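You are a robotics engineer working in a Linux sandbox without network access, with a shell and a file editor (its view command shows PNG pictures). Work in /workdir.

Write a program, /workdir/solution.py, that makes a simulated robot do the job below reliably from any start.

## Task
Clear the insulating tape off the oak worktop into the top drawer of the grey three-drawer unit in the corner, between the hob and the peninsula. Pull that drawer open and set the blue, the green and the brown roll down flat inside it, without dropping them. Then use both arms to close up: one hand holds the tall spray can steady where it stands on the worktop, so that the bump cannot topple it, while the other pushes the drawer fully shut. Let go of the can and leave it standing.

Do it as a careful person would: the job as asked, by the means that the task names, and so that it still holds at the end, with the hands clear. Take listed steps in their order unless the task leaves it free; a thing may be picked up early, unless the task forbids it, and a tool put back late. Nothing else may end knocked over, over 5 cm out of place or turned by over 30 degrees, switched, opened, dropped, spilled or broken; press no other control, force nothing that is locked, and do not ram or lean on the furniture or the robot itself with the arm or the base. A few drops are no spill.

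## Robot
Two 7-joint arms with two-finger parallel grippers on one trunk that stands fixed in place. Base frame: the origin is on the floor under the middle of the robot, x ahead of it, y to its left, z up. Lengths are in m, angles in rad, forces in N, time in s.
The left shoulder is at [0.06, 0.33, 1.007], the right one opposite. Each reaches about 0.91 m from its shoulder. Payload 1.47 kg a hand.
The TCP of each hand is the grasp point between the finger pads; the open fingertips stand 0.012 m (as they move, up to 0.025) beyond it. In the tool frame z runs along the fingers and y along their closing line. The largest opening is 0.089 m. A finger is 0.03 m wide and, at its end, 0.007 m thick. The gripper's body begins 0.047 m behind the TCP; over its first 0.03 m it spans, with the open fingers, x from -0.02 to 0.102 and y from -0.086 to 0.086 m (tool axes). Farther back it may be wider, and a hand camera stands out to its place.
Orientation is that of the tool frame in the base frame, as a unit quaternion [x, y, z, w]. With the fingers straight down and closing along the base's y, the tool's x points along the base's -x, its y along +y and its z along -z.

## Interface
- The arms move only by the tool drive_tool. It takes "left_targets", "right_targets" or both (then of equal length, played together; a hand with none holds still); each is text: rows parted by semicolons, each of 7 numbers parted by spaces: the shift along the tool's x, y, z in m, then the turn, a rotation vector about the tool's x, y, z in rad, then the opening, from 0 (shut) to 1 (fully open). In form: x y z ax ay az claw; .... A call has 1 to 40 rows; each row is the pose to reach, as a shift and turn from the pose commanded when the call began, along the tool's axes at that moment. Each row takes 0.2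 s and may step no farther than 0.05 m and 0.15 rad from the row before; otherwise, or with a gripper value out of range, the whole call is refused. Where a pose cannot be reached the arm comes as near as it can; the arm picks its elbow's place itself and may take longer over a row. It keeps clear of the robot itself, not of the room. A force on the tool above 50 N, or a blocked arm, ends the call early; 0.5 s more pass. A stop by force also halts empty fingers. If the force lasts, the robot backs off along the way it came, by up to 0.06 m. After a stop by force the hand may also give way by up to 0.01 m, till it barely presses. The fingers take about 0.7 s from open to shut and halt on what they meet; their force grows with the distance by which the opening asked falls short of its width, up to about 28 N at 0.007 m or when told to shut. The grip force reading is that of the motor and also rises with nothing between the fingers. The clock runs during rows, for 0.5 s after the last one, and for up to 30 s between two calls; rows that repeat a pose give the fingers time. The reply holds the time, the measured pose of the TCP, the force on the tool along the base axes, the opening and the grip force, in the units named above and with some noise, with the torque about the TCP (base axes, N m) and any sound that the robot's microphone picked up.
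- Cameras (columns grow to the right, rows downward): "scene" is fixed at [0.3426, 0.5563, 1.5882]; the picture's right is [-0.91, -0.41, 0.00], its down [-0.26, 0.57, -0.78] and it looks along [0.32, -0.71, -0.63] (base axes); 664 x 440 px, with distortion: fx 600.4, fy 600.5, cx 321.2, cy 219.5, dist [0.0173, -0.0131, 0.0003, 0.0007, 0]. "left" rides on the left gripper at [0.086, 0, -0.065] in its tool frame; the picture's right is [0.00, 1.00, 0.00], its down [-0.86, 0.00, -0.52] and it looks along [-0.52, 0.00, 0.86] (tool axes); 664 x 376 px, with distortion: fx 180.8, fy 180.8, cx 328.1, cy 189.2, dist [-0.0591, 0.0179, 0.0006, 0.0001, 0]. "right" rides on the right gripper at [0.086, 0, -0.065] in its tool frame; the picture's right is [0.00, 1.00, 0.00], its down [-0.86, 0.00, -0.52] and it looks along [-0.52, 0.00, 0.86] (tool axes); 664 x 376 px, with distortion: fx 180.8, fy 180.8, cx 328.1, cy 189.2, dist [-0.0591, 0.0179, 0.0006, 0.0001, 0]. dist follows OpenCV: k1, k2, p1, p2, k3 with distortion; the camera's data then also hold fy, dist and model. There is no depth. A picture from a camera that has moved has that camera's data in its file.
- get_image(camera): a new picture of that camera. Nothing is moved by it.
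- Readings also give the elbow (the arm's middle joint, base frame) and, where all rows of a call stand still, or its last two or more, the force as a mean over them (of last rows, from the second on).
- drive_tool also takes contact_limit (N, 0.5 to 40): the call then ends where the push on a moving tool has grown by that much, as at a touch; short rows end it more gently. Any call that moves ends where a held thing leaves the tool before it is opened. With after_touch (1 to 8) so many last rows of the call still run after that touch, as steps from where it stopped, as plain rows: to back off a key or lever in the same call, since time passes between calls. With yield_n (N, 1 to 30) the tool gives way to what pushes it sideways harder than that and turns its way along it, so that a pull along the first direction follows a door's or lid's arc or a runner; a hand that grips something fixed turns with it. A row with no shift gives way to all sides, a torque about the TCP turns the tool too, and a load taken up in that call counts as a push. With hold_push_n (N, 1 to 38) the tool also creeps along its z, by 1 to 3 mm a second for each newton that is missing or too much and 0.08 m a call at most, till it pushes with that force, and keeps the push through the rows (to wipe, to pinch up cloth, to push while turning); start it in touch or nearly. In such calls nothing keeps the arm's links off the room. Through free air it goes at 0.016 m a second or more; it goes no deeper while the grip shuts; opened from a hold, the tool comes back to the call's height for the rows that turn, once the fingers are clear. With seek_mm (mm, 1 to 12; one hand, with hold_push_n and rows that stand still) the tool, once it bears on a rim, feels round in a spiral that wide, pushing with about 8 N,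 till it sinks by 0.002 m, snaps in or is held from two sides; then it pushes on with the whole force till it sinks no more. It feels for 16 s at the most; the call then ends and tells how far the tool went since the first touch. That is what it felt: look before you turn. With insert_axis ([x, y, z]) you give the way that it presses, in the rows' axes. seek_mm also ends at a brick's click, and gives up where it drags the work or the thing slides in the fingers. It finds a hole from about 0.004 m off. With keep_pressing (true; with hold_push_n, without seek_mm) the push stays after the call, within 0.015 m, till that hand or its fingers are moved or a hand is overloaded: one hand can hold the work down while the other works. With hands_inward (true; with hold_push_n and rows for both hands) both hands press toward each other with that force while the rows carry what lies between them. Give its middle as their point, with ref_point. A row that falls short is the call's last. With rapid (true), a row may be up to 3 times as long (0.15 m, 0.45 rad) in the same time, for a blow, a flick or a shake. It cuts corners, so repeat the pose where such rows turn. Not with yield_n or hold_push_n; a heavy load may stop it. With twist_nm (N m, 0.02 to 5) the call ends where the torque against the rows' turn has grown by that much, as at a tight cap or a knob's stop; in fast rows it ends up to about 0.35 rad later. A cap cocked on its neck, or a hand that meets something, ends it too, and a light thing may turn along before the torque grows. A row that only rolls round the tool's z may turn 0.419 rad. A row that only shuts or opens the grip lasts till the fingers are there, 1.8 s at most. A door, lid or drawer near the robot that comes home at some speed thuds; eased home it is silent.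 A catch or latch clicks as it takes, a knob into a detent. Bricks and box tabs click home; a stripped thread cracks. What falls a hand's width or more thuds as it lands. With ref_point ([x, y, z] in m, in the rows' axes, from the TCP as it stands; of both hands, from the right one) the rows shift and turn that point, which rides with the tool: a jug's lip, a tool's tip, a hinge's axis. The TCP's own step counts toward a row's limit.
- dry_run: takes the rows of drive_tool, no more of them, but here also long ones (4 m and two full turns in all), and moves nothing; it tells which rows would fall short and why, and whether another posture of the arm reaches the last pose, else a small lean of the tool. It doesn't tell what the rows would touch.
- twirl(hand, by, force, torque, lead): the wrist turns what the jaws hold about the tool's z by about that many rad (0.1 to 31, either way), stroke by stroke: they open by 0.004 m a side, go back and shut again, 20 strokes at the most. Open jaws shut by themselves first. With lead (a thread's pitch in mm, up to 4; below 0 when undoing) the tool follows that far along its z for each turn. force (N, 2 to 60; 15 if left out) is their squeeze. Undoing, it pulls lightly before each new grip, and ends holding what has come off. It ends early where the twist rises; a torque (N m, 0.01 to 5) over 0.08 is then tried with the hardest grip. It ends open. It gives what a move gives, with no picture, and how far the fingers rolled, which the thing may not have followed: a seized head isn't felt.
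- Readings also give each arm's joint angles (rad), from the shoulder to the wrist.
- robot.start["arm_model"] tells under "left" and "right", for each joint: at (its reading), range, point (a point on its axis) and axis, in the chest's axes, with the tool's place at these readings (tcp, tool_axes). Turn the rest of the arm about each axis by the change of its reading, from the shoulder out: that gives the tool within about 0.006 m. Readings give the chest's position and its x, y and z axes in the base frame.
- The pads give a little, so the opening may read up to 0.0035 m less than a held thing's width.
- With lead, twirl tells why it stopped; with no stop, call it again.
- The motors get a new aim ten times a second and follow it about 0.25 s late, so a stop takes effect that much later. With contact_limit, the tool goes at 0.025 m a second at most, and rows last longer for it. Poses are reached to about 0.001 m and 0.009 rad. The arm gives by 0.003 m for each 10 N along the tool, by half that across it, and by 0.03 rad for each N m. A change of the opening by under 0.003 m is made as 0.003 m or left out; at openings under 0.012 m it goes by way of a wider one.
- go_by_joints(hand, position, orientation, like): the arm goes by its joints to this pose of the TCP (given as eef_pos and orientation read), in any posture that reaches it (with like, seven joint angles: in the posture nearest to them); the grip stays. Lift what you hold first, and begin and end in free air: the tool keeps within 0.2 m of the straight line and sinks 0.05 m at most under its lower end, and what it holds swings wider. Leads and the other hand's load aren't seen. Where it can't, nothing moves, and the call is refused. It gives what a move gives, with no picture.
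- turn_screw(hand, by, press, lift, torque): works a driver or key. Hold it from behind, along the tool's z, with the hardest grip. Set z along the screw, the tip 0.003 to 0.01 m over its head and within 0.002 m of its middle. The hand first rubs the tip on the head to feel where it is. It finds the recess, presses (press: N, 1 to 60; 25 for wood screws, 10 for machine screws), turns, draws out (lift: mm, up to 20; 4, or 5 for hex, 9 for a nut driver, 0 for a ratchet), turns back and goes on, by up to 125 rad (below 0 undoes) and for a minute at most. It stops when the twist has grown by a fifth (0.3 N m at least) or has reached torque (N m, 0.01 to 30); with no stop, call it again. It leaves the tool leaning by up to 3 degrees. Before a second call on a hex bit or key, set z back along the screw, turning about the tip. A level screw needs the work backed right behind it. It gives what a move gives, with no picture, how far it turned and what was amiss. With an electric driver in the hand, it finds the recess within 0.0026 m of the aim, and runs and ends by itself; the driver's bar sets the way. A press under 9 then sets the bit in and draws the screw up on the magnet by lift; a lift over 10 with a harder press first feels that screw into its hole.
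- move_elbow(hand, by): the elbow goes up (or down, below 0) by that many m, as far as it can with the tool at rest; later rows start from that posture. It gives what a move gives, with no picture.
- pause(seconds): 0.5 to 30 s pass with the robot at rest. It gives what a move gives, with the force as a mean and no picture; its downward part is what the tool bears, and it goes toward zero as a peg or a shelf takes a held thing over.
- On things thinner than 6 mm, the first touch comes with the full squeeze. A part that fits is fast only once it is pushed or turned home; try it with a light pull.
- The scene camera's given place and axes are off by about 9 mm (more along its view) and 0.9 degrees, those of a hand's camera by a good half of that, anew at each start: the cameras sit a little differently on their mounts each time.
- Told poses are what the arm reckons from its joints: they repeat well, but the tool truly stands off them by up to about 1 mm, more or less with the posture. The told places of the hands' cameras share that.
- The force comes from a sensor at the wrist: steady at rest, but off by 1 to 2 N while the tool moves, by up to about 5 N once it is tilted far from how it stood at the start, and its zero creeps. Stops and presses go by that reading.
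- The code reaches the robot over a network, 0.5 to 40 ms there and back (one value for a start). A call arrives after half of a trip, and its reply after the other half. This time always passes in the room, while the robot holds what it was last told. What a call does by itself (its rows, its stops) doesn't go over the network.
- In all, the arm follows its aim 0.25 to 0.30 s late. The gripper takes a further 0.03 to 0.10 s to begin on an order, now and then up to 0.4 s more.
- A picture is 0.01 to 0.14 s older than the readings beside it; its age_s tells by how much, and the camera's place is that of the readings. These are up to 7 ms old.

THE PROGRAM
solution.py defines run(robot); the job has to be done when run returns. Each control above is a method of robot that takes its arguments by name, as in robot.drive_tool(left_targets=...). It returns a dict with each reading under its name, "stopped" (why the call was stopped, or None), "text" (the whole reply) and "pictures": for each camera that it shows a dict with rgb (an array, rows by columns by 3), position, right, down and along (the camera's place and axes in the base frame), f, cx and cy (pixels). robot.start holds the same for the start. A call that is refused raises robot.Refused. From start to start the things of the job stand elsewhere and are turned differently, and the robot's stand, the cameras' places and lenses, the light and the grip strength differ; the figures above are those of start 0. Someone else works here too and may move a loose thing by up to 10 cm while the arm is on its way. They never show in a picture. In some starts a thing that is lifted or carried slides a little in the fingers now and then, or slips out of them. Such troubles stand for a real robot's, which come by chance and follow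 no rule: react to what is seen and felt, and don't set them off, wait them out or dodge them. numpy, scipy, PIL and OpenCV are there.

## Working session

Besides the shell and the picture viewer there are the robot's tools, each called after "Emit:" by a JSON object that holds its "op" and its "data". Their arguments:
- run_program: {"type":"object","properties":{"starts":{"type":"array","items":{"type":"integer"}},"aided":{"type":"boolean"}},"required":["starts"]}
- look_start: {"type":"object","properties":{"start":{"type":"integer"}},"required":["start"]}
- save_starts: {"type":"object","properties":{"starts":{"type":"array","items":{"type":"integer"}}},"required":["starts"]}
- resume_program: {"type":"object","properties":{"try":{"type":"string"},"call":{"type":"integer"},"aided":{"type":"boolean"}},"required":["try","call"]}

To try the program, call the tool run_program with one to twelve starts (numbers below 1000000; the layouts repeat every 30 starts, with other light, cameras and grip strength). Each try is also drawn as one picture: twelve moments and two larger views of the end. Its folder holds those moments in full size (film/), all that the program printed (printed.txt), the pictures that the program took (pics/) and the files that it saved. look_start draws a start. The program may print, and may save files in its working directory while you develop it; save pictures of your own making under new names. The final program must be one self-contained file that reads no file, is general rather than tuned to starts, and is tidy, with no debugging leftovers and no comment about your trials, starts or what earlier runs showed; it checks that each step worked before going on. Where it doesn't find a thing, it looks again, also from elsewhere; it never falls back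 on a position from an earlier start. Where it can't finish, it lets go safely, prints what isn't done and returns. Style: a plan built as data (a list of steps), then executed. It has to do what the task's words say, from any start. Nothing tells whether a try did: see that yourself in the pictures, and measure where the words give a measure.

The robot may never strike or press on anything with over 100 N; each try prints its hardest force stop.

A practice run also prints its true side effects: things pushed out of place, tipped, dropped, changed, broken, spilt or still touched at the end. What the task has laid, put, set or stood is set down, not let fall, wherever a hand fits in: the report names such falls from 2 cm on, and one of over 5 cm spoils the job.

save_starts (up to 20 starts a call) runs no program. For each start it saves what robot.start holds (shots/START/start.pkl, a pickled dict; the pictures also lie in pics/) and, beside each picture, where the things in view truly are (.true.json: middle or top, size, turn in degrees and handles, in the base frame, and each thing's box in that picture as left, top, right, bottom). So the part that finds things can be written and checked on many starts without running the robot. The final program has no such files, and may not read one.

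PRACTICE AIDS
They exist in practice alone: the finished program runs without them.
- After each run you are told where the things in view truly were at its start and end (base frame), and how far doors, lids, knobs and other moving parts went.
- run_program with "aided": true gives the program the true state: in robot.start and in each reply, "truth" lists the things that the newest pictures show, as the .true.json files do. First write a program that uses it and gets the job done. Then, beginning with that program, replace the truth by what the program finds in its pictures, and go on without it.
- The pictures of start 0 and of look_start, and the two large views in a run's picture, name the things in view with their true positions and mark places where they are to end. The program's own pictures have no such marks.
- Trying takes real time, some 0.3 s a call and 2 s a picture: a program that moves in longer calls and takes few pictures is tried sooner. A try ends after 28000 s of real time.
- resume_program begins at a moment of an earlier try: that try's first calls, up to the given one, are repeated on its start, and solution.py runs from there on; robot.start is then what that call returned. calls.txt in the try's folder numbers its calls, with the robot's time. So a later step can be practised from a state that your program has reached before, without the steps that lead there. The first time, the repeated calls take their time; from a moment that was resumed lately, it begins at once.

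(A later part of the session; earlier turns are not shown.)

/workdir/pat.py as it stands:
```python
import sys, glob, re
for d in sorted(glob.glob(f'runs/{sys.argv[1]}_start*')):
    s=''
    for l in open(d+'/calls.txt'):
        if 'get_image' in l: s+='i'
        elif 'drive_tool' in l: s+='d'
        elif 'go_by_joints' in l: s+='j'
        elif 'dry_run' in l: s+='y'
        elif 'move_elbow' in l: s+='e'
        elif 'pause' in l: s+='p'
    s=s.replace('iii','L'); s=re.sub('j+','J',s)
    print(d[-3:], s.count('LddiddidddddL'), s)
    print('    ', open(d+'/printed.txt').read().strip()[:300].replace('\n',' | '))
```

```bash
cd /workdir && python verify.py 032 && python pat.py 032
```

```text
v/verify_032_0.png (1962, 1200)
v/verify_032_1.png (1962, 1200)
v/verify_032_2.png (1962, 600)
200 3 LJLJdiddddddddLddJddddddLddJLJLLJdLddLddiddidddddLLdJLddLddiddidddddLLddJdLddLddiddidddddLddJLLJdLdidididididididddJdddddLdddJddJL
     Done.
201 3 LJLJdiddddddddLddJddddddLddJLJLLJdLddLddiddidddddLLddJdLddLddiddidddddLLddJdLddLddiddidddddLdJLLJLdididididididididddJdddddLddJddJL
     Done.
202 4 LJdLdJdiddddddddLddJddddddLddJdLdJLLJdLddLddiddidddddLddJdLddLddiddidddddLLddJdLddLddiddidddddLLddJLddLddiddidddddLdJLLJdLdididididididididddJdddddLdddJddJL
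     Done.
203 3 LJLJdiddddddddLddJddddddLddJLJLLJdJdLddLddiddidddddLLddJdLddLddiddidddddLLddJdLddLddiddidddddLdJLLJLdididididididididddJdddddLddJddJL
     Done.
204 3 LJLJddJddJdiddddddddLddJLJdLLdJdLddLddiddidddddLLddJdLddLddiddidddddLLddJLddLddiddidddddLddJLLJdLdididididididididddJdddddLdddJddJL
     Done.
205 3 LJdJLJdiddddddddLddJddddddLddJLJdLLdJdLdddLdJdLddLddiddidddddLLddJdLddLddiddidddddLLddJdLddLddiddidddddLdJLLJdLdididididididddJdddddLdddJddJL
     Done.
206 3 LJdLdJdiddddddddLddJddJddddddLddJLJLLJdLddLddiddidddddLLddJdLddLddiddidddddLLddJdLddLddiddidddddLdJLLJdLdidididididididddJdddddLdddJddJL
     Done.
207 3 LJLJdiddddddddLddJddddddLddJLJLLJLddLddiddidddddLLddJLddLddiddidddddLLddJLddLddiddidddddLdJLLJdLdididididididididddJdddddLdddJddJL
     Done.
208 3 LJLJdiddddddddLddJddddddLddJLJLLJdLddLdLdJdLddLddiddidddddLLddJdLddLddiddidddddLLddJdLddLddiddidddddLdJLLJdLdidididididididddJdddddLdddJddJL
     Done.
209 3 LJLJddJdiddddddddLddJLJLLJdLddLddiddidddddLLddJdLddLddiddidddddLLddJdLddLddiddidddddLdJLLJLdididididididididddJdddddLddJddJL
     Done.
```

View /workdir/v/verify_032_0.png

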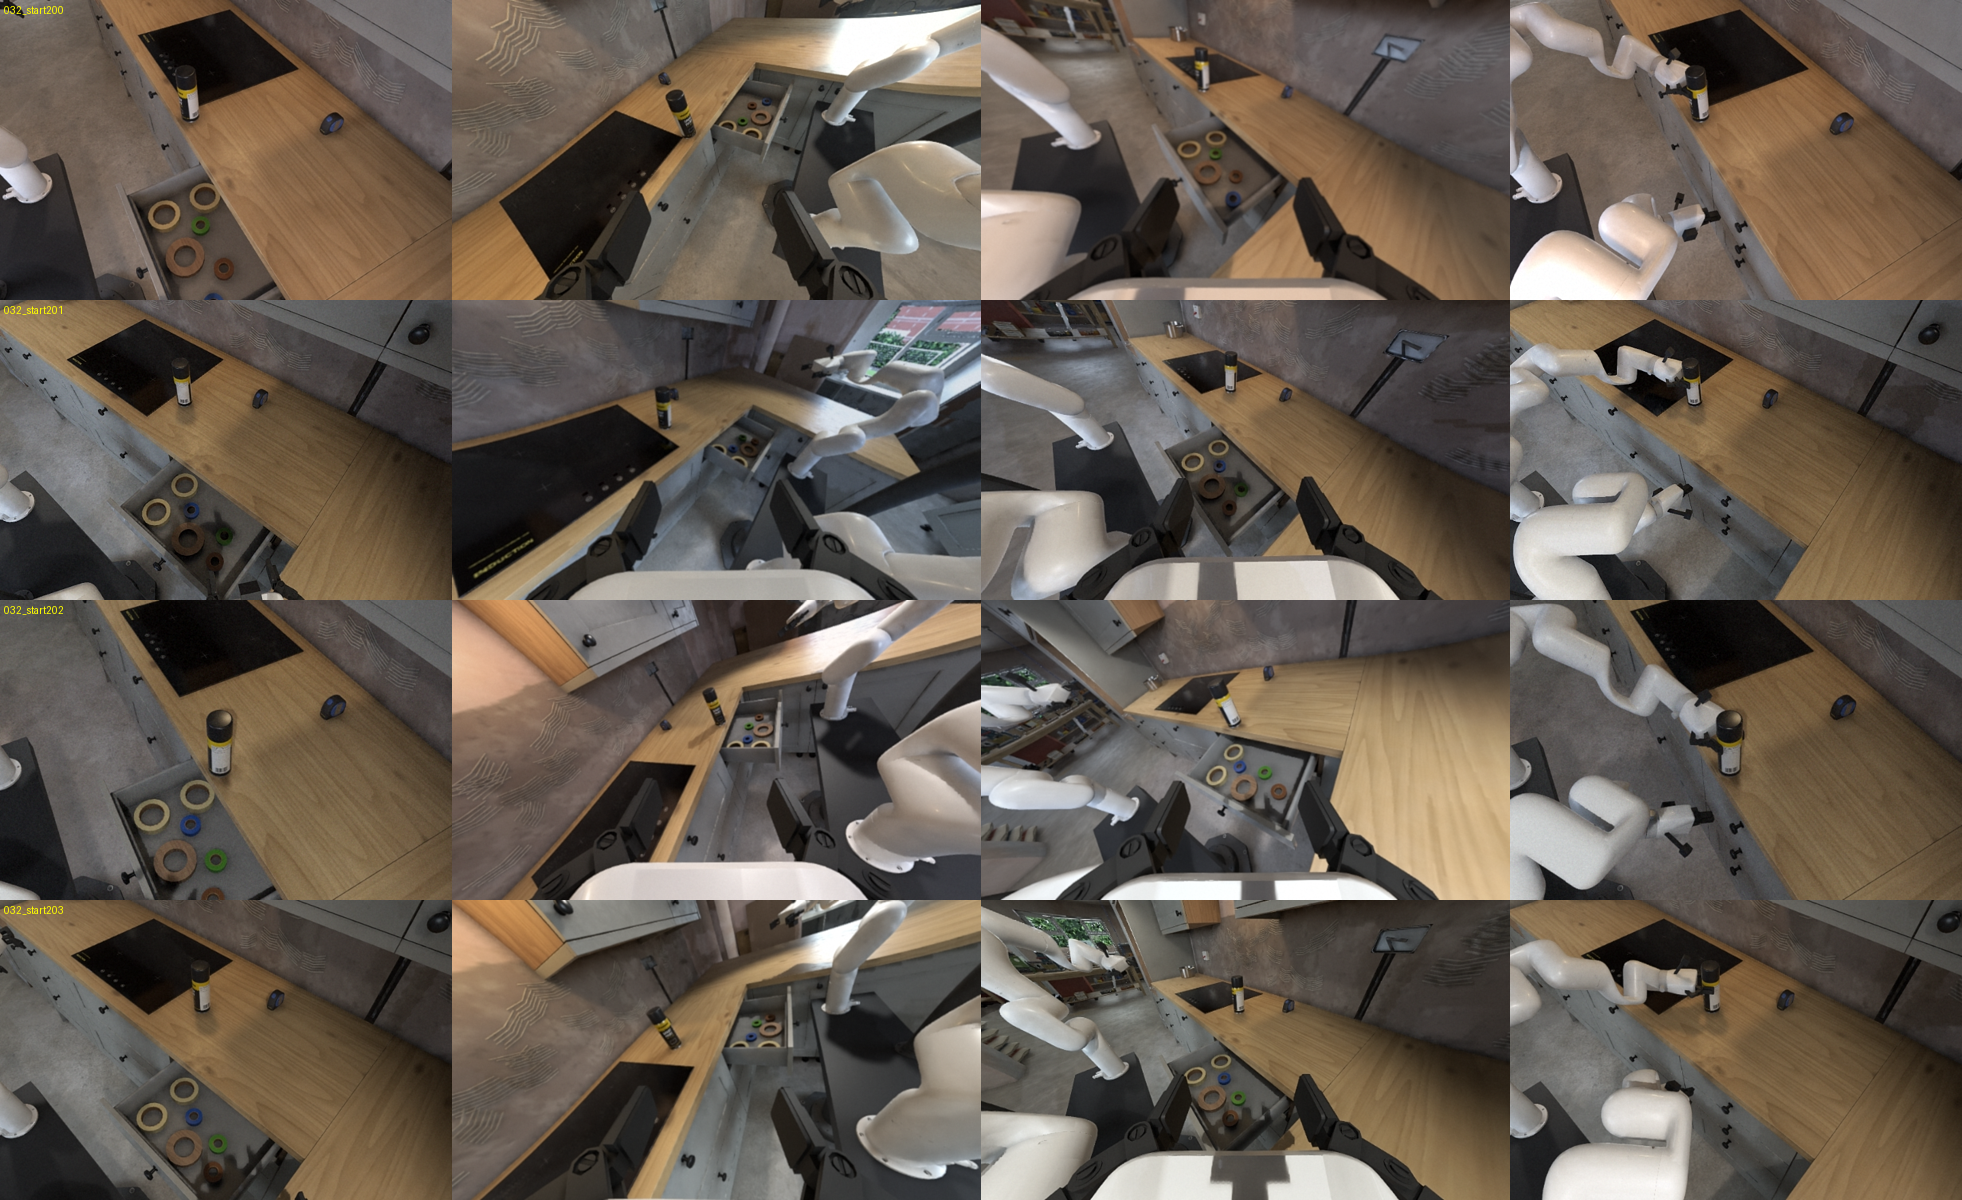

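View /workdir/v/verify_032_1.png

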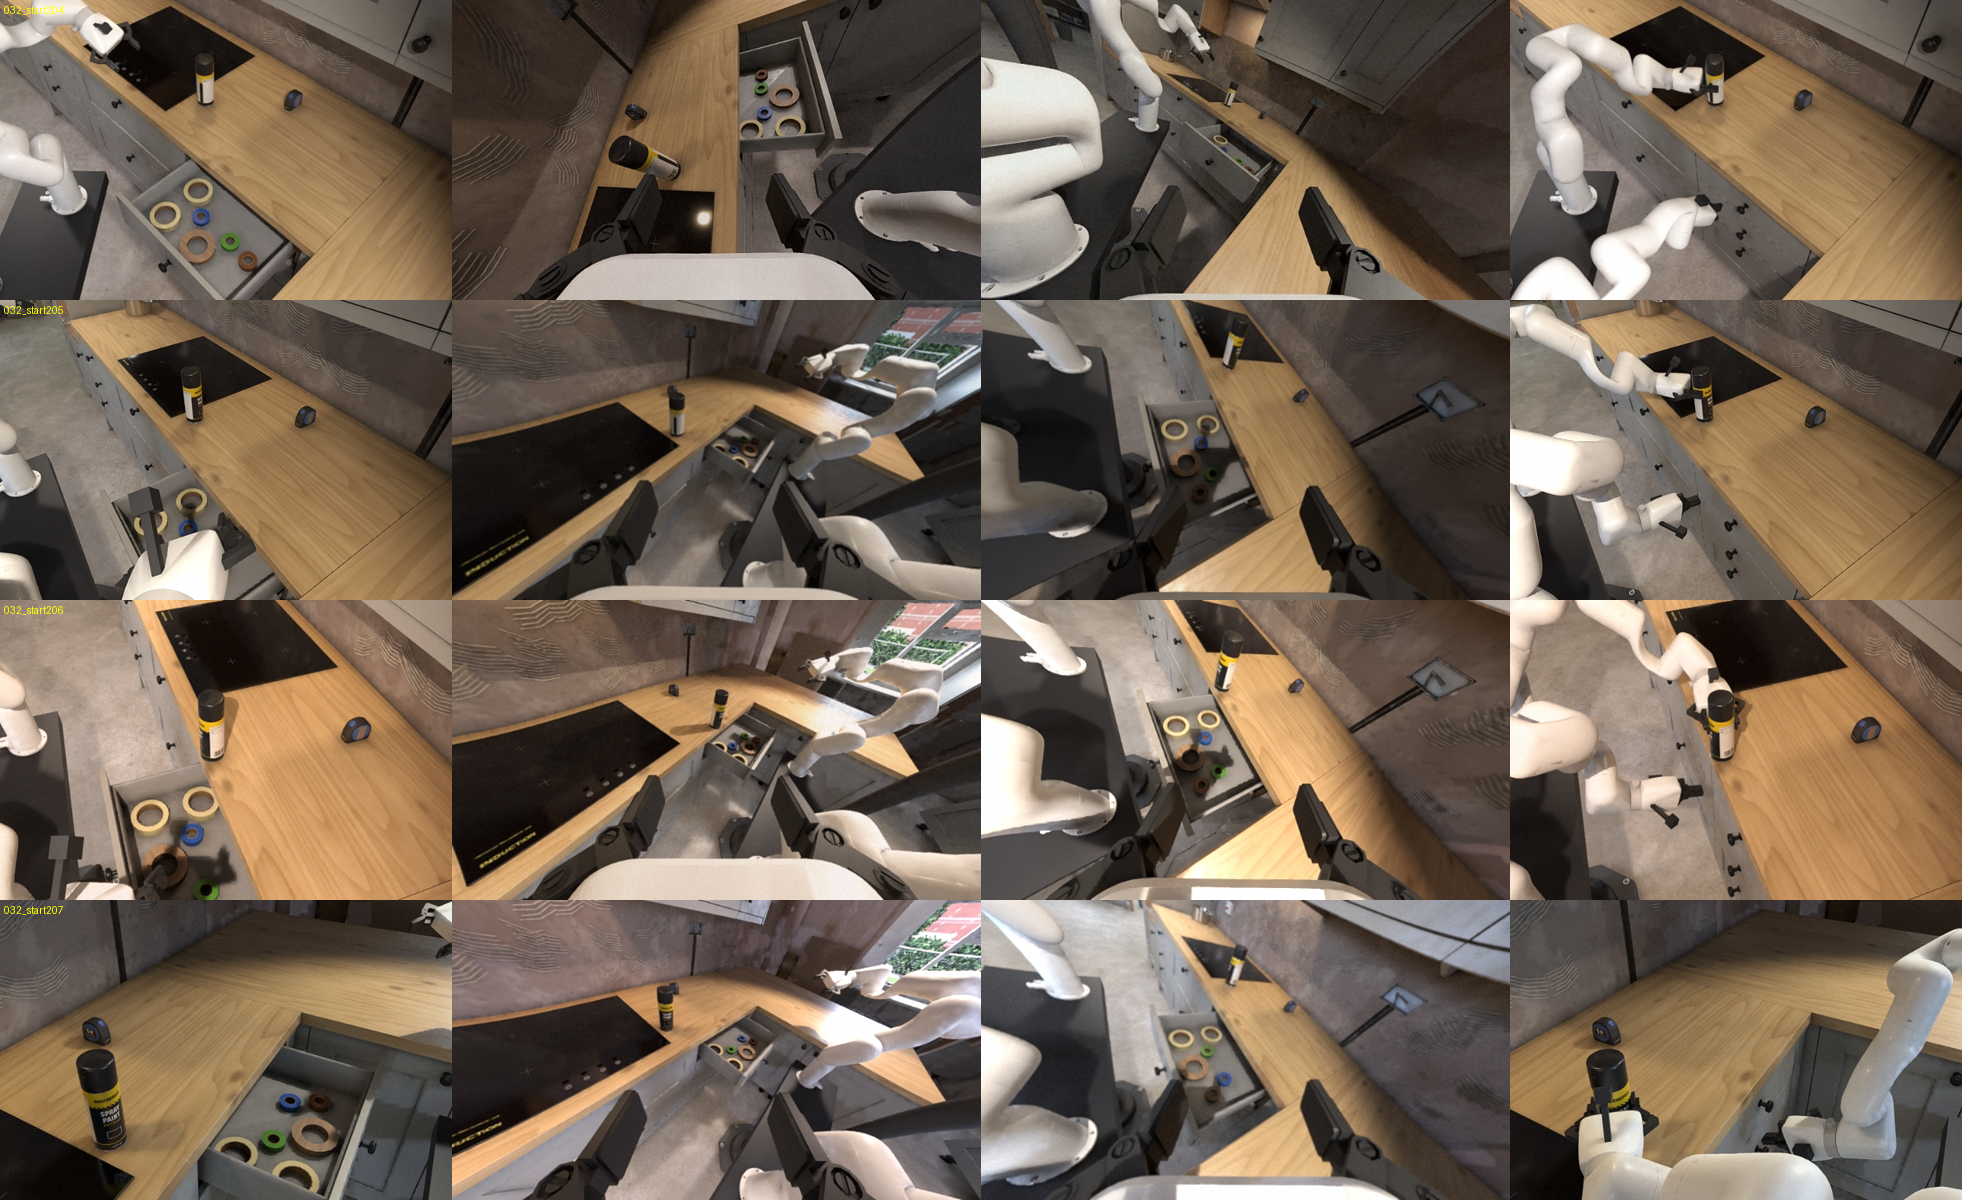

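View /workdir/v/verify_032_2.png

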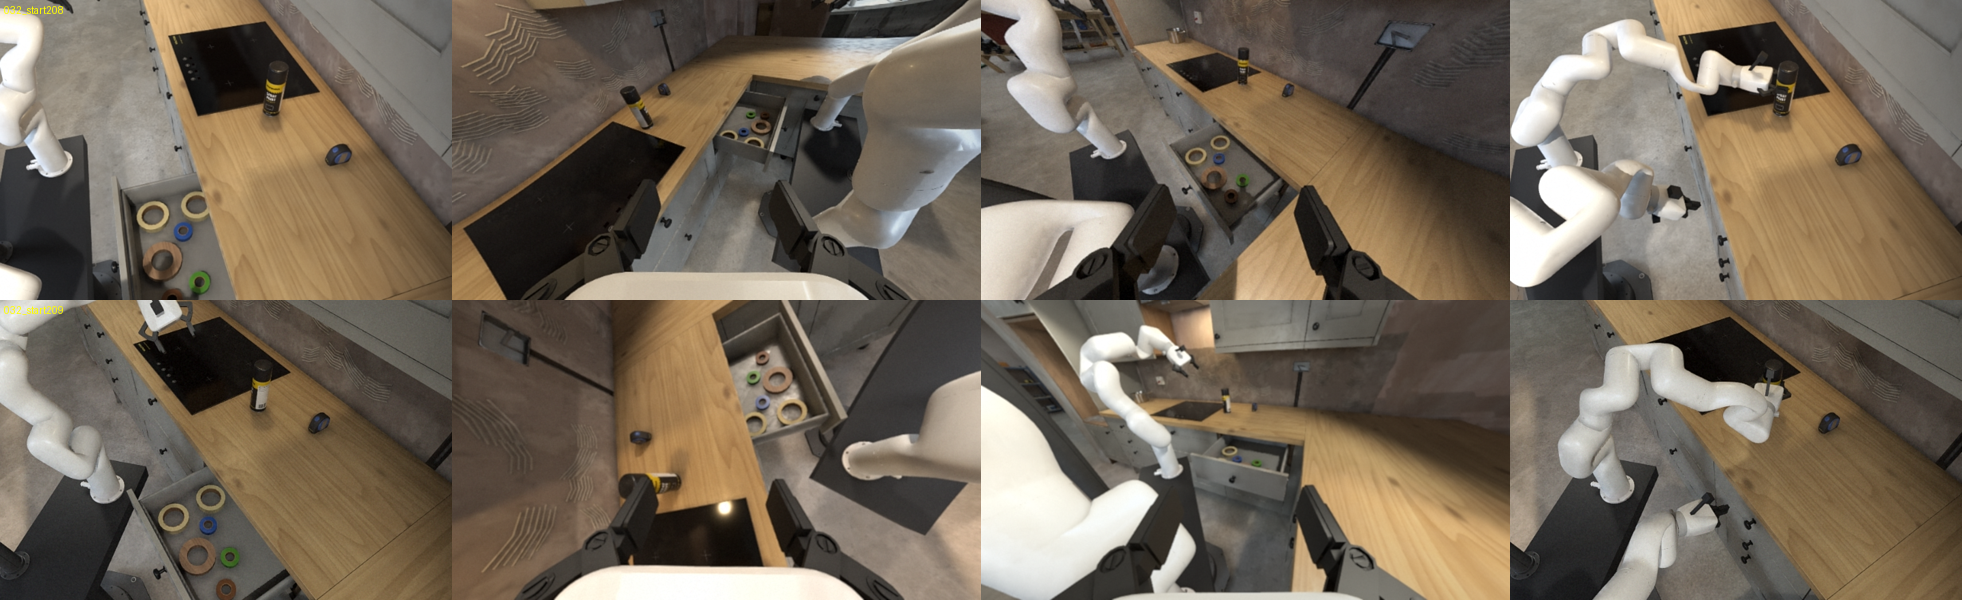

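```bash
cd /workdir && wc -l solution.py && sed -n '/^class Job/,$p' solution.py | head -520
```

```text
1678 solution.py
class Job:
    """The steps of the job. Each raises Trouble unless it has seen or felt that it worked."""

    def __init__(self, robot):
        self.body = Body(robot)
        self.eyes = Eyes(robot, self.body)
        self.rng = self.body.rng
        self.room = None
        self.parked = {}    # where each hand was last drawn back to
        self.laid = set()   # the rolls that were set down on the drawer's floor
        self.blocked = []   # the spots where something was felt to be in a roll's way
        self.holder = None  # the hand on the can, and its way back

    def uniform(self, low, high, count):
        return self.rng.uniform(low, high, count)

    def enter(self, options, tries=6):
        """Go to where the best option that can be got to begins, and return that option."""
        body = self.body
        for option in sorted(options, key=lambda option: option.cost)[:tries]:
            if body.travel(option.hand, option.q, option.legs[0].width) and body.can_follow(option.hand, option.legs):
                return option
        return None

    # Looking

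    def view_options(self, hand, places, target, cost):
        """Poses that have the hand's camera at one of the places and a point in sight, clear of the fingers."""
        count, sight = len(places), target - places
        slant = np.arccos(-sight[:, 2] / length(sight))
        spin = self.uniform(-1, 1, count) * np.where(slant < 0.6, np.pi, 0.5)
        R = attitude(np.arctan2(sight[:, 1], sight[:, 0]), slant, spin)
        R = R @ Rotation.from_rotvec(self.uniform(0.15, 0.45, (count, 1)) * (0, 1, 0)).as_matrix()
        return self.body.options(hand, [Leg(places - R @ HAND_CAMERA, R, FULL_OPENING)], cost)

    def park(self, hand):
        """Draw a hand back, high beside its shoulder, with the worktop in its camera's sight."""
        arm, count = self.body.arms[hand], 600
        if hand in self.parked and length(self.body.pose(hand)[0] - self.parked[hand]) < 0.01:
            return
        heading = arm.side * self.uniform(0.0, 1.1, count)
        places = arm.shoulder + self.uniform(0.15, 0.32, (count, 1)) * level(heading)
        places += self.uniform(0.26, 0.4, (count, 1)) * UP
        target = self.room.point(0.1, 0.1, WORKTOP_TOP)
        if not self.enter(self.view_options(hand, places, target, np.abs(heading - arm.side * 0.7))):
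            raise Trouble(f"the {hand} hand could not draw back")
        self.parked[hand] = self.body.pose(hand)[0]

    def look_down_on(self, target, spread=0.1):
        """Look at a point from above with the nearer hand. Returns that hand, or None if neither can."""
        for hand in self.body.nearest_hands(target):
            self.park(OTHER[hand])
            places = target + self.rng.normal(0, (spread, spread, 0.03), (1500, 3)) + 0.38 * UP
            if self.enter(self.view_options(hand, places, target, 4 * length((places - target)[:, :2]))):
                self.eyes.look()
                return hand
        return None

    def seek(self, name):
        """Make sure that a thing is where it is believed to be, looking from elsewhere if need be."""
        room = self.room
        self.eyes.look()
        places = [room.point(0.18, left, WORKTOP_TOP) for left in (0.15, -0.1, 0.35)]
        if name in ROLLS and room.out:
            places.insert(0, room.point(-room.out / 2, -0.05, DRAWER_FLOOR))
        if name in room.posts:
            places.insert(0, np.r_[room.posts[name].xy, room.posts[name].bottom])
        for place in places:
            if name in self.eyes.seen:
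                return
            self.look_down_on(place)
        if name not in self.eyes.seen:
            raise Trouble(f"the {TITLES[name]} was not found")

    def find_counter(self):
        body = self.body
        for turn in (0.0, 0.8, -1.6):
            for hand in HANDS if turn else ():
                p, R = body.aims[hand]
                body.line(hand, p, about_up(turn) @ R)
            if self.eyes.find_counter():
                self.room = body.room
                return
        raise Trouble("the drawer unit was not found")

    def survey(self):
        self.look_down_on(self.room.point(0.15, 0.14, WORKTOP_TOP))
        for name in ("can", *ROLLS):
            if name not in self.room.posts:
                self.seek(name)
        self.eyes.map_worktop()

    # Opening the drawer

    def travel_wanted(self):
        """How far the drawer may come out and still keep clear of the robot's stand."""
        outs = np.arange(0.1, DRAWER_TRAVEL + 0.001, 0.005)
        front = self.room.point(PANEL_FACE - outs[:, None], np.linspace(-1, 1, 21) * PANEL_HALF_WIDTH, 0)
        fouls = ((front[..., 0] < PLATE_FRONT + 0.01) & (np.abs(front[..., 1]) < PLATE_HALF_WIDTH + 0.01)).any(1)
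        return outs[~fouls].max(initial=0.1)

    def knob_options(self, hand, start=None, count=1500):
        room, wanted = self.room, self.travel_wanted()
        R = attitude(room.heading, self.uniform(0.8, 1.35, count), np.pi * (self.rng.random(count) < 0.7))
        if start is not None:
            R = np.broadcast_to(self.body.aims[hand][1], R.shape)
        out = np.minimum(wanted, np.maximum(room.out, self.uniform(0.125, wanted + 0.1, count)))
        grip = room.point(PANEL_FACE - 0.004 - tip_reach(2 * KNOB_RADIUS, R, room.inward), 0, KNOB_HEIGHT)
        here, pulled, touch = grip - room.out * room.inward, grip - out[:, None] * room.inward, ("knob", "panel")
        legs = [Leg(here - 0.07 * room.inward, R, FULL_OPENING), Leg(here, R, 0.065, touch),
                Leg(pulled, R, 2 * KNOB_RADIUS, touch, out),
                Leg(pulled - 0.035 * R[..., 2] + 0.02 * UP, R, 0.065, touch)]
        return self.body.options(hand, legs, 4 * (wanted - out) + 0.3 * (out < wanted), start)

    def pull_knob(self):
        body, room = self.body, self.room
        for hand in ("right", "right", "left", "right", "left"):
            self.park(OTHER[hand])
            if not self.enter(self.knob_options(hand)) or not self.eyes.see_knob(hand):
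                continue
            options = self.knob_options(hand, body.q(hand))
            if not options:
                continue
            approach, grip, pull, leave = options[0].legs
            body.line(hand, grip.p - 0.025 * room.inward, grip.R)
            body.grip(hand, grip.width)
            if room.out == 0:
                # Touching the shut drawer's front tells exactly where the counter is.
                if body.line(hand, grip.p + 0.025 * room.inward, contact_limit=4):
                    body.line(hand, approach.p)
                    continue
                p, R = body.pose(hand)
                deeper = room.local(p)[0] + tip_reach(grip.width, R, room.inward) - PANEL_FACE
                self.eyes.feel_counter(deeper)
                grip = grip._replace(p=grip.p + deeper * room.inward)
            body.line(hand, grip.p, speed=0.04)
            body.grip(hand, 0, rows=5, yield_n=3)
            if body.holds(hand, KNOB_RADIUS):
                begin = body.pose(hand)[0]
                body.line(hand, begin - (pull.out - room.out) * room.inward, speed=0.06, yield_n=8)
                if body.holds(hand, KNOB_RADIUS):
                    room.out += (begin - body.pose(hand)[0]) @ room.inward
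            body.grip(hand, leave.width)
            body.line(hand, body.pose(hand)[0] + leave.p - pull.p)
            self.eyes.see_drawer()
            if room.out > 0.115:
                return
        raise Trouble("the drawer did not come open")

    def hook_options(self, hand, count=2000):
        room, wanted = self.room, self.travel_wanted()
        R = attitude(room.heading + np.pi / 2 * self.rng.integers(0, 4, count), 0.0)
        left, behind = self.uniform(-0.17, 0.17, count), PANEL_BACK + tip_reach(0.0, R, -room.inward)
        height, play = DRAWER_RIM + 0.012 + fingertip(0.0), 0.012

        def at(out, slack, rise):
            return room.point(behind - out + slack, left, height + rise)
        legs = [Leg(at(room.out, play, 0.09), R, 0.0), Leg(at(room.out, play, 0), R, 0.0),
                Leg(at(wanted, 0, 0), R, 0.0, ("panel",), wanted), Leg(at(wanted, play, 0), R, 0.0, ("panel",)),
                Leg(at(wanted, play, 0.09), R, 0.0)]
        return self.body.options(hand, legs, 2 * np.abs(left))

    def draw_wide(self):
        """Where the arm cannot follow the knob far enough, draw the drawer on from behind its front."""
        body, room = self.body, self.room
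        for hand in ("right", "left", "right", "left"):
            if room.out > self.travel_wanted() - 0.02:
                return
            self.park(OTHER[hand])
            option = self.enter(self.hook_options(hand))
            if not option:
                continue
            above, behind, pull, free, rise = option.legs
            body.line(hand, above.p, above.R)
            if body.line(hand, behind.p, contact_limit=6):
                body.line(hand, pull.p, speed=0.06)
                room.out = max(room.out, pull.out - (body.pose(hand)[0] - pull.p) @ room.inward)
                body.line(hand, body.pose(hand)[0] + free.p - pull.p)
            body.line(hand, np.r_[body.pose(hand)[0][:2], rise.p[2]])
            self.eyes.see_drawer()
        if room.out < 0.2:
            raise Trouble("the drawer could not be drawn wide enough")

    def inspect_drawer(self):
        """Look at each half of the drawer's floor, and again if too much of it stays hidden."""
        room, in_sight = self.room, False
        for left, needed in ((0.1, 1.0), (-0.04, 0.92), (0.06, 0.8), (-0.1, 0.6)):
            hand = self.look_down_on(room.point((DRAWER_FRONT - room.out) / 2, left, DRAWER_FLOOR), 0.05)
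            if hand:
                in_sight = in_sight | self.eyes.map_drawer(hand)
            if np.mean(in_sight) > needed:
                return
        raise Trouble("there was no view into the drawer")

    # Stowing the rolls

    def grasp_options(self, name, hand, count=10000):
        post = self.room.posts[name]
        away = post.xy - self.body.arms[hand].shoulder[:2]
        heading = np.arctan2(away[1], away[0]) + self.rng.normal(0, self.rng.choice([0.4, 2.0], count))
        tilt = self.uniform(0, 1.15, count)
        width = self.rng.choice([FULL_OPENING, 0.081, 0.075], count)
        p, R = grasp_pose(post.xy, post.bottom, heading, tilt, 0.0)
        above = p - self.uniform(0.0, 0.07, (count, 1)) * R[..., 2] + self.uniform(0.045, 0.07, (count, 1)) * UP
        legs = [Leg(above, R, width), Leg(p, R, width, (name, "worktop", "floor"))]
        if post.bottom < WORKTOP_TOP:
            legs.insert(0, Leg(above + (WORKTOP_TOP - post.bottom) * UP, R, width))
        return self.body.options(hand, legs, 1.2 * tilt ** 3 + 25 * (FULL_OPENING - width))

    def floor_spots(self, count):
        """Random places for a roll's middle on the part of the drawer's floor that stands out."""
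        room, side = self.room, DRAWER_HALF_WIDTH - ROLL_RADIUS
        inward = self.uniform(DRAWER_FRONT + ROLL_RADIUS - room.out, 0.03, count)
        return room.point(inward, self.uniform(-side, side, count), DRAWER_FLOOR + ROLL_HEIGHT / 2)

    def upright_places(self, name, count=8000):
        """Spots, tool axes and gaps with which an upright hand could set a roll on the drawer's floor."""
        spots, heading = self.floor_spots(count), self.uniform(-np.pi, np.pi, count)
        p, R = grasp_pose(spots[:, :2], DRAWER_FLOOR, heading, np.zeros(count), 0.0)
        held, gaps = ((spots[0] - p[0]) @ R[0], R[0].T), np.full(count, AMPLE)
        for rise in (0.0, 0.04, 0.08, 0.12):
            free = gaps >= 0
            if free.any():
                balls = hand_balls(p[free] + rise * UP, R[free], LOOSE, held)
                gaps[free] = np.minimum(gaps[free], self.room.gap(*balls, ("floor", name)))
        order = np.argsort(-gaps)[:(gaps >= 0).sum()]
        cells = np.round(np.c_[spots[order, :2] / 0.012, heading[order] % np.pi / 0.8])
        keep = order[np.sort(np.unique(cells, axis=0, return_index=True)[1])][:350]
        return spots[keep], R[keep], gaps[keep]

    def room_left(self, name, spots, places):
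        """With a roll on each of the spots, the gap that the rolls still to come can be given."""
        others, R, gaps = places
        to_come = len(set(ROLLS) - self.laid - {name})
        if not to_come or not len(others):
            return np.full(len(spots), AMPLE)

        def gap_beside(lying):
            offset = np.einsum("jca,jab->jcb", lying - others[:, None], R)[..., :2]
            fingers = length(np.maximum(0, np.abs(offset) - (0.015, LOOSE / 2 + 0.009)))
            return np.minimum(gaps[:, None], np.minimum(fingers, length(offset) - ROLL_RADIUS) - ROLL_RADIUS - 0.005)
        second = gap_beside(spots).T.astype(np.float32)
        if to_come == 1:
            return second.max(1)
        third = gap_beside(others).astype(np.float32)
        return np.array([np.minimum(np.minimum(row, row[:, None]), third).max() for row in second])

    def nearer_spots(self, name, places, count):
        """Random places on the worktop, and how awkward it would be to stow a roll from each."""
        room = self.room
        inward, left = self.uniform(0.06, 0.25, count), self.uniform(-0.3, 0.33, count)
        spots = room.point(inward, left, WORKTOP_TOP + ROLL_HEIGHT / 2)
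        goal = places[0].mean(0) if len(places[0]) else room.origin
        shoulder = self.body.arms[self.body.nearest_hands(goal)[0]].shoulder
        cost = 15 * np.maximum(0, length((spots - shoulder)[:, :2]) - 0.62)
        for other, post in room.posts.items():
            if other != name and post.bottom == WORKTOP_TOP:
                cost += 25 * np.maximum(0, (0.2 if other == "can" else 0.12) - length(spots[:, :2] - post.xy))
        return spots, cost

    def carry_options(self, name, hand, q, held, places, into_drawer, count=12000):
        """Ways to carry a level roll from a posture to a free spot, in the drawer or nearer on the worktop."""
        body, room, (middle, _) = self.body, self.room, held
        (p,), (R,) = body.arms[hand].pose(q[None])
        here, turn = p + R @ middle, self.uniform(-2.8, 2.8, count)
        spot, cost = (self.floor_spots(count), 0.0) if into_drawer else self.nearer_spots(name, places, count)
        cost = cost + 0.1 * np.abs(turn) + sum(4 * np.maximum(0, 1 - length(spot - bad) / 0.08) for bad in self.blocked)

        def leg(place, turn, width, *touch):
            axes = about_up(turn) @ R
            return Leg(place - axes @ middle, axes, width, (name, *touch), held=held)

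        def landing(index):
            return [leg(spot[index] + 0.03 * UP, turn[index], LOOSE),
                    leg(spot[index], turn[index], LOOSE, "floor", "worktop")]
        index = body.sift(hand, landing(slice(None))[::-1], cost)[:500]
        if not len(index):
            return []
        if into_drawer:
            left = self.room_left(name, spot[index], places)
            cost[index] += 1.5 * tightness(left) + 6 * (left < 0)

        count = 4000
        index = self.rng.choice(index, count)
        back = self.uniform(0, 0.03, (count, 1)) * self.rng.integers(0, 2, (count, 1)) * R[:, 2] * (1, 1, 0)
        lifted = np.r_[here[:2], max(here[2], CARRY_HEIGHT)] - back
        over = np.c_[spot[index, :2] + self.rng.normal(0, 0.03 * into_drawer, (count, 2)), np.full(count, CARRY_HEIGHT)]
        share = self.uniform(0, 1, count)
        via = lifted + share[:, None] * (over - lifted) + self.rng.normal(0, 0.06, (count, 3)) * (1, 1, 0)
        via[:, 2] += 0.2 * self.uniform(0, 1, count) ** 4
        # Should the roll slip, there ought to be worktop or drawer under it.
        way = room.local(np.concatenate([np.linspace(lifted, via, 8), np.linspace(via, over, 8)]))
        safe = (way[..., 0] > 0.03) | ((np.abs(way[..., 1]) < 0.2) & (way[..., 0] > DRAWER_FRONT + 0.03 - room.out))
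        cost = (cost[index] + length(via - lifted) + length(over - via) + 3 * (via[:, 2] - lifted[:, 2])
                + 2 * length((over - spot[index])[:, :2]) + 1.5 * ~safe.all(0))
        via_turn = turn[index] * np.clip(share + self.rng.normal(0, 0.3, count), 0, 1)
        legs = [leg(lifted, np.zeros(count), 2 * ROLL_RADIUS, "floor", "worktop"), leg(via, via_turn, 2 * ROLL_RADIUS),
                leg(over, turn[index], 2 * ROLL_RADIUS), *landing(index)]
        return body.options(hand, legs, cost, q, batch=150)

    def held_pose(self, name, p, R):
        """Where a lying roll is in the frame of a tool that grips it at this pose."""
        post = self.room.posts[name]
        return (np.r_[post.xy, post.bottom + ROLL_HEIGHT / 2] - p) @ R * (1, 0, 1), R.T

    def plan_move(self, name, places, detour):
        """Grasps of a roll, each with its carry: into the drawer or else, at an extra cost, to a nearer spot."""
        moves, grasps = [], {}
        for into_drawer in (True, False):
            for hand in self.body.nearest_hands(self.room.posts[name].xy):
                if hand not in grasps:
                    self.park(OTHER[hand])
                    found = self.grasp_options(name, hand)
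                    grasps[hand] = found[:2] + found[2::max(1, len(found) // 4)]
                for grasp in grasps[hand]:
                    held = self.held_pose(name, *grasp.legs[-1][:2])
                    for carry in self.carry_options(name, hand, grasp.q_end, held, places, into_drawer)[:1]:
                        cost = grasp.cost + carry.cost + (0.0 if into_drawer else detour)
                        moves.append(grasp._replace(cost=cost, then=carry))
                    if len(moves) > 1 and min(move.cost for move in moves) < CHEAP_MOVE:
                        return moves
        return moves

    def pick(self, name, move):
        """Go down round a roll, watching it, and grip it. If that fails, the hand comes up again empty."""
        body, room, hand = self.body, self.room, move.hand
        planned = room.posts[name].xy
        self.eyes.look()
        shift = np.r_[room.posts[name].xy - planned, 0]
        legs = shifted(move.legs, shift)
        if name not in self.eyes.seen or length(shift) > 0.03 or not body.can_follow(hand, legs):
            return False
        body.line(hand, legs[0].p, legs[0].R)
        if all(body.line(hand, leg.p, contact_limit=5) for leg in legs[1:]):
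            self.eyes.look()
            rest = np.r_[room.posts[name].xy - planned, 0] - shift
            if name in self.eyes.seen and length(rest) < 0.012:
                if length(rest) > 0.003:
                    body.line(hand, legs[-1].p + rest, contact_limit=5)
                body.grip(hand, 0)
                if body.holds(hand, ROLL_RADIUS):
                    body.held[hand] = self.held_pose(name, *body.pose(hand))
                    self.eyes.forget(name)
                    return True
                body.grip(hand, legs[-1].width)
        for leg in legs[-2::-1]:
            body.line(hand, np.r_[body.pose(hand)[0][:2], leg.p[2]] if leg is legs[-2] else leg.p)
        return False

    def set_down(self, name, carry):
        """Carry the held roll and set it down by touch. If something is in the way, it comes back up with it."""
        body, hand = self.body, carry.hand
        lift, via, over, low, spot = carry.legs
        for leg in (lift, via, over):
            if not body.line(hand, leg.p, leg.R, speed=0.08) or not body.holds(hand, ROLL_RADIUS):
                return False
            if leg is not via and self.eyes.see_held(hand, name):
                return False
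        if body.line(hand, low.p, contact_limit=6) and not body.line(hand, spot.p - 0.03 * UP, contact_limit=4):
            p, R = body.pose(hand)
            if body.holds(hand, ROLL_RADIUS) and p[2] - spot.p[2] < 0.014:
                middle = p + R @ body.held[hand][0]
                body.grip(hand, LOOSE)
                body.held[hand] = None
                self.eyes.expect(name, middle[:2], DRAWER_FLOOR if middle[2] < WORKTOP_TOP else WORKTOP_TOP)
                body.line(hand, low.p, speed=0.05)
                body.line(hand, over.p, speed=0.08)
                return True
        self.blocked.append(spot.p + spot.R @ spot.held[0])
        if body.pose(hand)[0][2] < low.p[2]:
            body.line(hand, low.p, speed=0.05)
        body.line(hand, over.p, speed=0.08)
        return False

    def carry(self, name, move, places):
        """Bring the held roll to where the move was to take it, or to the next best place."""
        body, hand, planned = self.body, move.hand, move.then
        into_drawer = planned.legs[-1].p[2] < WORKTOP_TOP
        for attempt in range(6):
            if not body.holds(hand, ROLL_RADIUS):
                body.held[hand] = None
                return
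            options = self.carry_options(name, hand, body.q(hand), body.held[hand], places, into_drawer and attempt < 4)
            if attempt == 0 and body.can_follow(hand, planned.legs):
                options = sorted(options + [planned._replace(cost=planned.cost + 0.3)], key=lambda option: option.cost)
            options = options or self.carry_options(name, hand, body.q(hand), body.held[hand], places, False)
            if options and self.set_down(name, options[0]):
                if self.room.posts[name].bottom == DRAWER_FLOOR:
                    self.laid.add(name)
                return
        self.lay_down(hand)

    def lay_down(self, hand):
        """Lower what a hand holds till it rests on something, and let go of it there."""
        body = self.body
        p = body.pose(hand)[0]
        body.line(hand, np.r_[p[:2], DRAWER_FLOOR], contact_limit=4)
        body.grip(hand, LOOSE)
        body.held[hand] = None
        body.line(hand, np.r_[p[:2], max(p[2], CARRY_HEIGHT + 0.03)], speed=0.08)

    def lies_in_drawer(self, name):
        """Whether a roll was last seen on the drawer's floor, beside the other things there and not on them."""
        post = self.room.posts.get(name)
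        return post is not None and post.bottom == DRAWER_FLOOR and all(
            length(other.xy - post.xy) > other.radius + ROLL_RADIUS - 0.008
            for other in self.room.posts.values() if other is not post and other.bottom == DRAWER_FLOOR)

    def stow(self, name, last_chance):
        """Set a roll down in the drawer. One that cannot be got at now is left for a last chance."""
        detour, fruitless = 2.5, 0
        for _ in range(12):
            self.seek(name)
            if not self.lies_in_drawer(name):
                self.laid.discard(name)
            if name in self.laid:
                return
            places = self.upright_places(name)
            move = self.enter(self.plan_move(name, places, detour))
            if not move:
                fruitless += 1
                if fruitless == 2:
                    break
                post = self.room.posts[name]
                self.look_down_on(np.r_[post.xy, post.bottom])
            elif self.pick(name, move):
                self.carry(name, move, places)
                detour += 2.5 * (move.then.legs[-1].p[2] > WORKTOP_TOP)
        if self.lies_in_drawer(name):
            self.laid.add(name)
        elif last_chance:
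            raise Trouble(f"the {TITLES[name]} could not be put in the drawer")

    def check_rolls(self):
        for hand in HANDS:
            self.park(hand)
        self.eyes.look()
        for name in ROLLS:
            if name not in self.laid or not self.lies_in_drawer(name):
                self.stow(name, last_chance=True)

    # Closing up

    def can_options(self, hand, count=6000):
        xy = self.room.posts["can"].xy
        heading, tilt = self.uniform(-np.pi, np.pi, count), self.uniform(0.7, 1.6, count)
        camera_below = self.rng.random(count) < 0.3
        R = attitude(heading, tilt, np.pi * camera_below)
        height, run_up = self.uniform(0.075, CAN_LID - 0.018, count), self.uniform(0.09, 0.16, count)
        p = np.r_[xy, WORKTOP_TOP] + height[:, None] * UP - self.uniform(0.002, 0.008, (count, 1)) * level(heading)
        before = p - run_up[:, None] * level(heading) + self.uniform(0, 0.05, (count, 1)) * UP
        legs = [Leg(before, R, FULL_OPENING), Leg(p, R, FULL_OPENING, ("can",))]
        return self.body.options(hand, legs, 0.5 * np.abs(tilt - 1.4) + 4 * (0.16 - run_up) + camera_below)

    def close_in_on_can(self, option):
        """Come up to the can in short steps, looking at it after each. False if it is no longer there to take."""
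        body, room, hand = self.body, self.room, option.hand
        planned, (front, grasp) = room.posts["can"].xy, option.legs
        shares, aim = np.linspace(0, 1, int(length(grasp.p - front.p) / 0.025) + 2), front.p
        for share in (*shares, 1.0):
            self.eyes.look((hand,) if share else CAMERAS)
            shift = np.r_[room.posts["can"].xy - planned, 0]
            lost = "can" not in self.eyes.seen and length(grasp.p - aim) > 0.05
            if lost or length(shift) > 0.025 or not (share or body.can_follow(hand, shifted(option.legs, shift))):
                return False
            aim = front.p + share * (grasp.p - front.p)
            if not body.line(hand, aim + shift, grasp.R, speed=0.04):
                return False
        return True

    def hold_can(self):
        body = self.body
        self.eyes.forget_drawer()
        for attempt in range(7):
            self.seek("can")
            hand = ("left", "left", "left", "right")[attempt % 4]
            self.park(OTHER[hand])
            option = self.enter(self.can_options(hand))
            if not option:
                continue
            front, grasp = option.legs
            if self.close_in_on_can(option):
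                body.grip(hand, 0)
                if body.holds(hand, CAN_RADIUS):
                    self.holder = (hand, front.p - grasp.p)
                    return
                body.grip(hand, FULL_OPENING)
            back = Leg(front.p, front.R, FULL_OPENING, ("can",))
            if body.can_follow(hand, [back]):
                body.line(hand, back.p, speed=0.05)
        raise Trouble("the can could not be taken hold of")

    def push_options(self, hand, count=6000):
        room = self.room
        heading, roll = room.heading + self.rng.normal(0, 0.25, count), np.pi / 2 * self.rng.integers(0, 4, count)
        tilt_end = self.uniform(0.8, 1.4, count)
        tilt = np.where(self.rng.random(count) < 0.4, tilt_end, self.uniform(0.2, tilt_end, count))
        left, height = self.uniform(-0.2, 0.2, count), self.uniform(0.76, 0.845, count)

        def at(out, tilt, slack=0.0):
            R = attitude(heading, tilt, roll)
            tip = room.point(PANEL_FACE - out - slack, left, height)
            return tip - tip_reach(0.0, R, room.inward)[:, None] * room.inward - fingertip(0.0) * R[..., 2:, 2] * UP, R
        touch, ease = ("panel",), min(0.03, room.out)
        legs = [Leg(*at(room.out, tilt, 0.025), 0.0), Leg(*at(room.out, tilt), 0.0, touch),
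                Leg(*at(ease, tilt_end), 0.0, touch, ease), Leg(*at(0.0, tilt_end), 0.0, touch, 0.0),
                Leg(*at(0.0, tilt_end, 0.06), 0.0, touch)]
        cost = 2 * np.abs(left) + 0.5 * (tilt_end - tilt) + np.abs(heading - room.heading)
        return self.body.options(hand, legs, cost)

    def push_shut(self):
        body, room = self.body, self.room
        for _ in range(4):
            hand = OTHER[self.holder[0]]
            option = self.enter(self.push_options(hand))
            if not option or not body.holds(self.holder[0], CAN_RADIUS):
                self.release_can()
                self.hold_can()
                continue
            touch, near, home, away = option.legs[1:]
```

```bash
cd /workdir && ls runs/032_start205 runs/032_start205/film && head -5 runs/032_start205/calls.txt | cut -c1-250; for s in 030_start184 031_start191 031_start194 031_start195 031_start197 032_start205 032_start208; do python - $s <<'E'
import sys,re
L=[l.rstrip() for l in open(f'runs/{sys.argv[1]}/calls.txt')]
k=[]
for l in L:
    c='i' if 'get_image' in l else 'd' if 'drive_tool' in l else 'j' if 'go_by_joints' in l else None
    if c: k.append((c,l))
s=''.join(c for c,_ in k)
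for m in re.finditer(r'iiiddiiidiii(dj|j)|iiidddiiidj', s):
    print(sys.argv[1], m.start(), m.group())
    if sys.argv[1].startswith('032'):
        for c,l in k[m.start():m.end()]: print('     ', l[:90], '...', l[-70:] if len(l)>160 else '')
E
done; grep -il "thud\|slip" runs/03[012]_start*/*.txt
```

```text
runs/032_start205:
calls.txt
film
film.png
pics
printed.txt
solution.py

runs/032_start205/film:
00_0s.png
01_28s.png
02_49s.png
03_65s.png
04_82s.png
05_105s.png
06_124s.png
07_163s.png
08_179s.png
09_223s.png
10_257s.png
11_275s.png
1 0.0 s get_image
2 0.1 s get_image
3 0.1 s get_image
4 9.1 s go_by_joints
5 10.2 s drive_tool
030_start184 49 iiiddiiidiiidj
031_start191 115 iiiddiiidiiidj
031_start194 85 iiidddiiidj
031_start195 51 iiidddiiidj
031_start197 87 iiiddiiidiiij
032_start205 56 iiidddiiidj
      57 75.4 s get_image ... 
      58 75.4 s get_image ... 
      59 75.5 s get_image ... 
      60 76.7 s drive_tool ... 
      61 81.6 s drive_tool ... 
      62 83.0 s drive_tool ... 
      63 83.0 s get_image ... 
      64 83.0 s get_image ... 
      65 83.0 s get_image ... 
      66 89.7 s drive_tool ... 
      67 90.7 s go_by_joints ... 
032_start208 58 iiiddiiidiiidj
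      59 80.5 s get_image ... 
      60 80.5 s get_image ... 
      61 80.5 s get_image ... 
      62 81.6 s drive_tool ... 
      63 85.8 s drive_tool ... 
      64 85.8 s get_image ... 
      65 85.8 s get_image ... 
      66 85.8 s get_image ... 
      67 87.4 s drive_tool ... 
      68 87.5 s get_image ... 
      69 87.5 s get_image ... 
      70 87.5 s get_image ... 
      71 92.6 s drive_tool ... 
      72 93.9 s go_by_joints ... 
```

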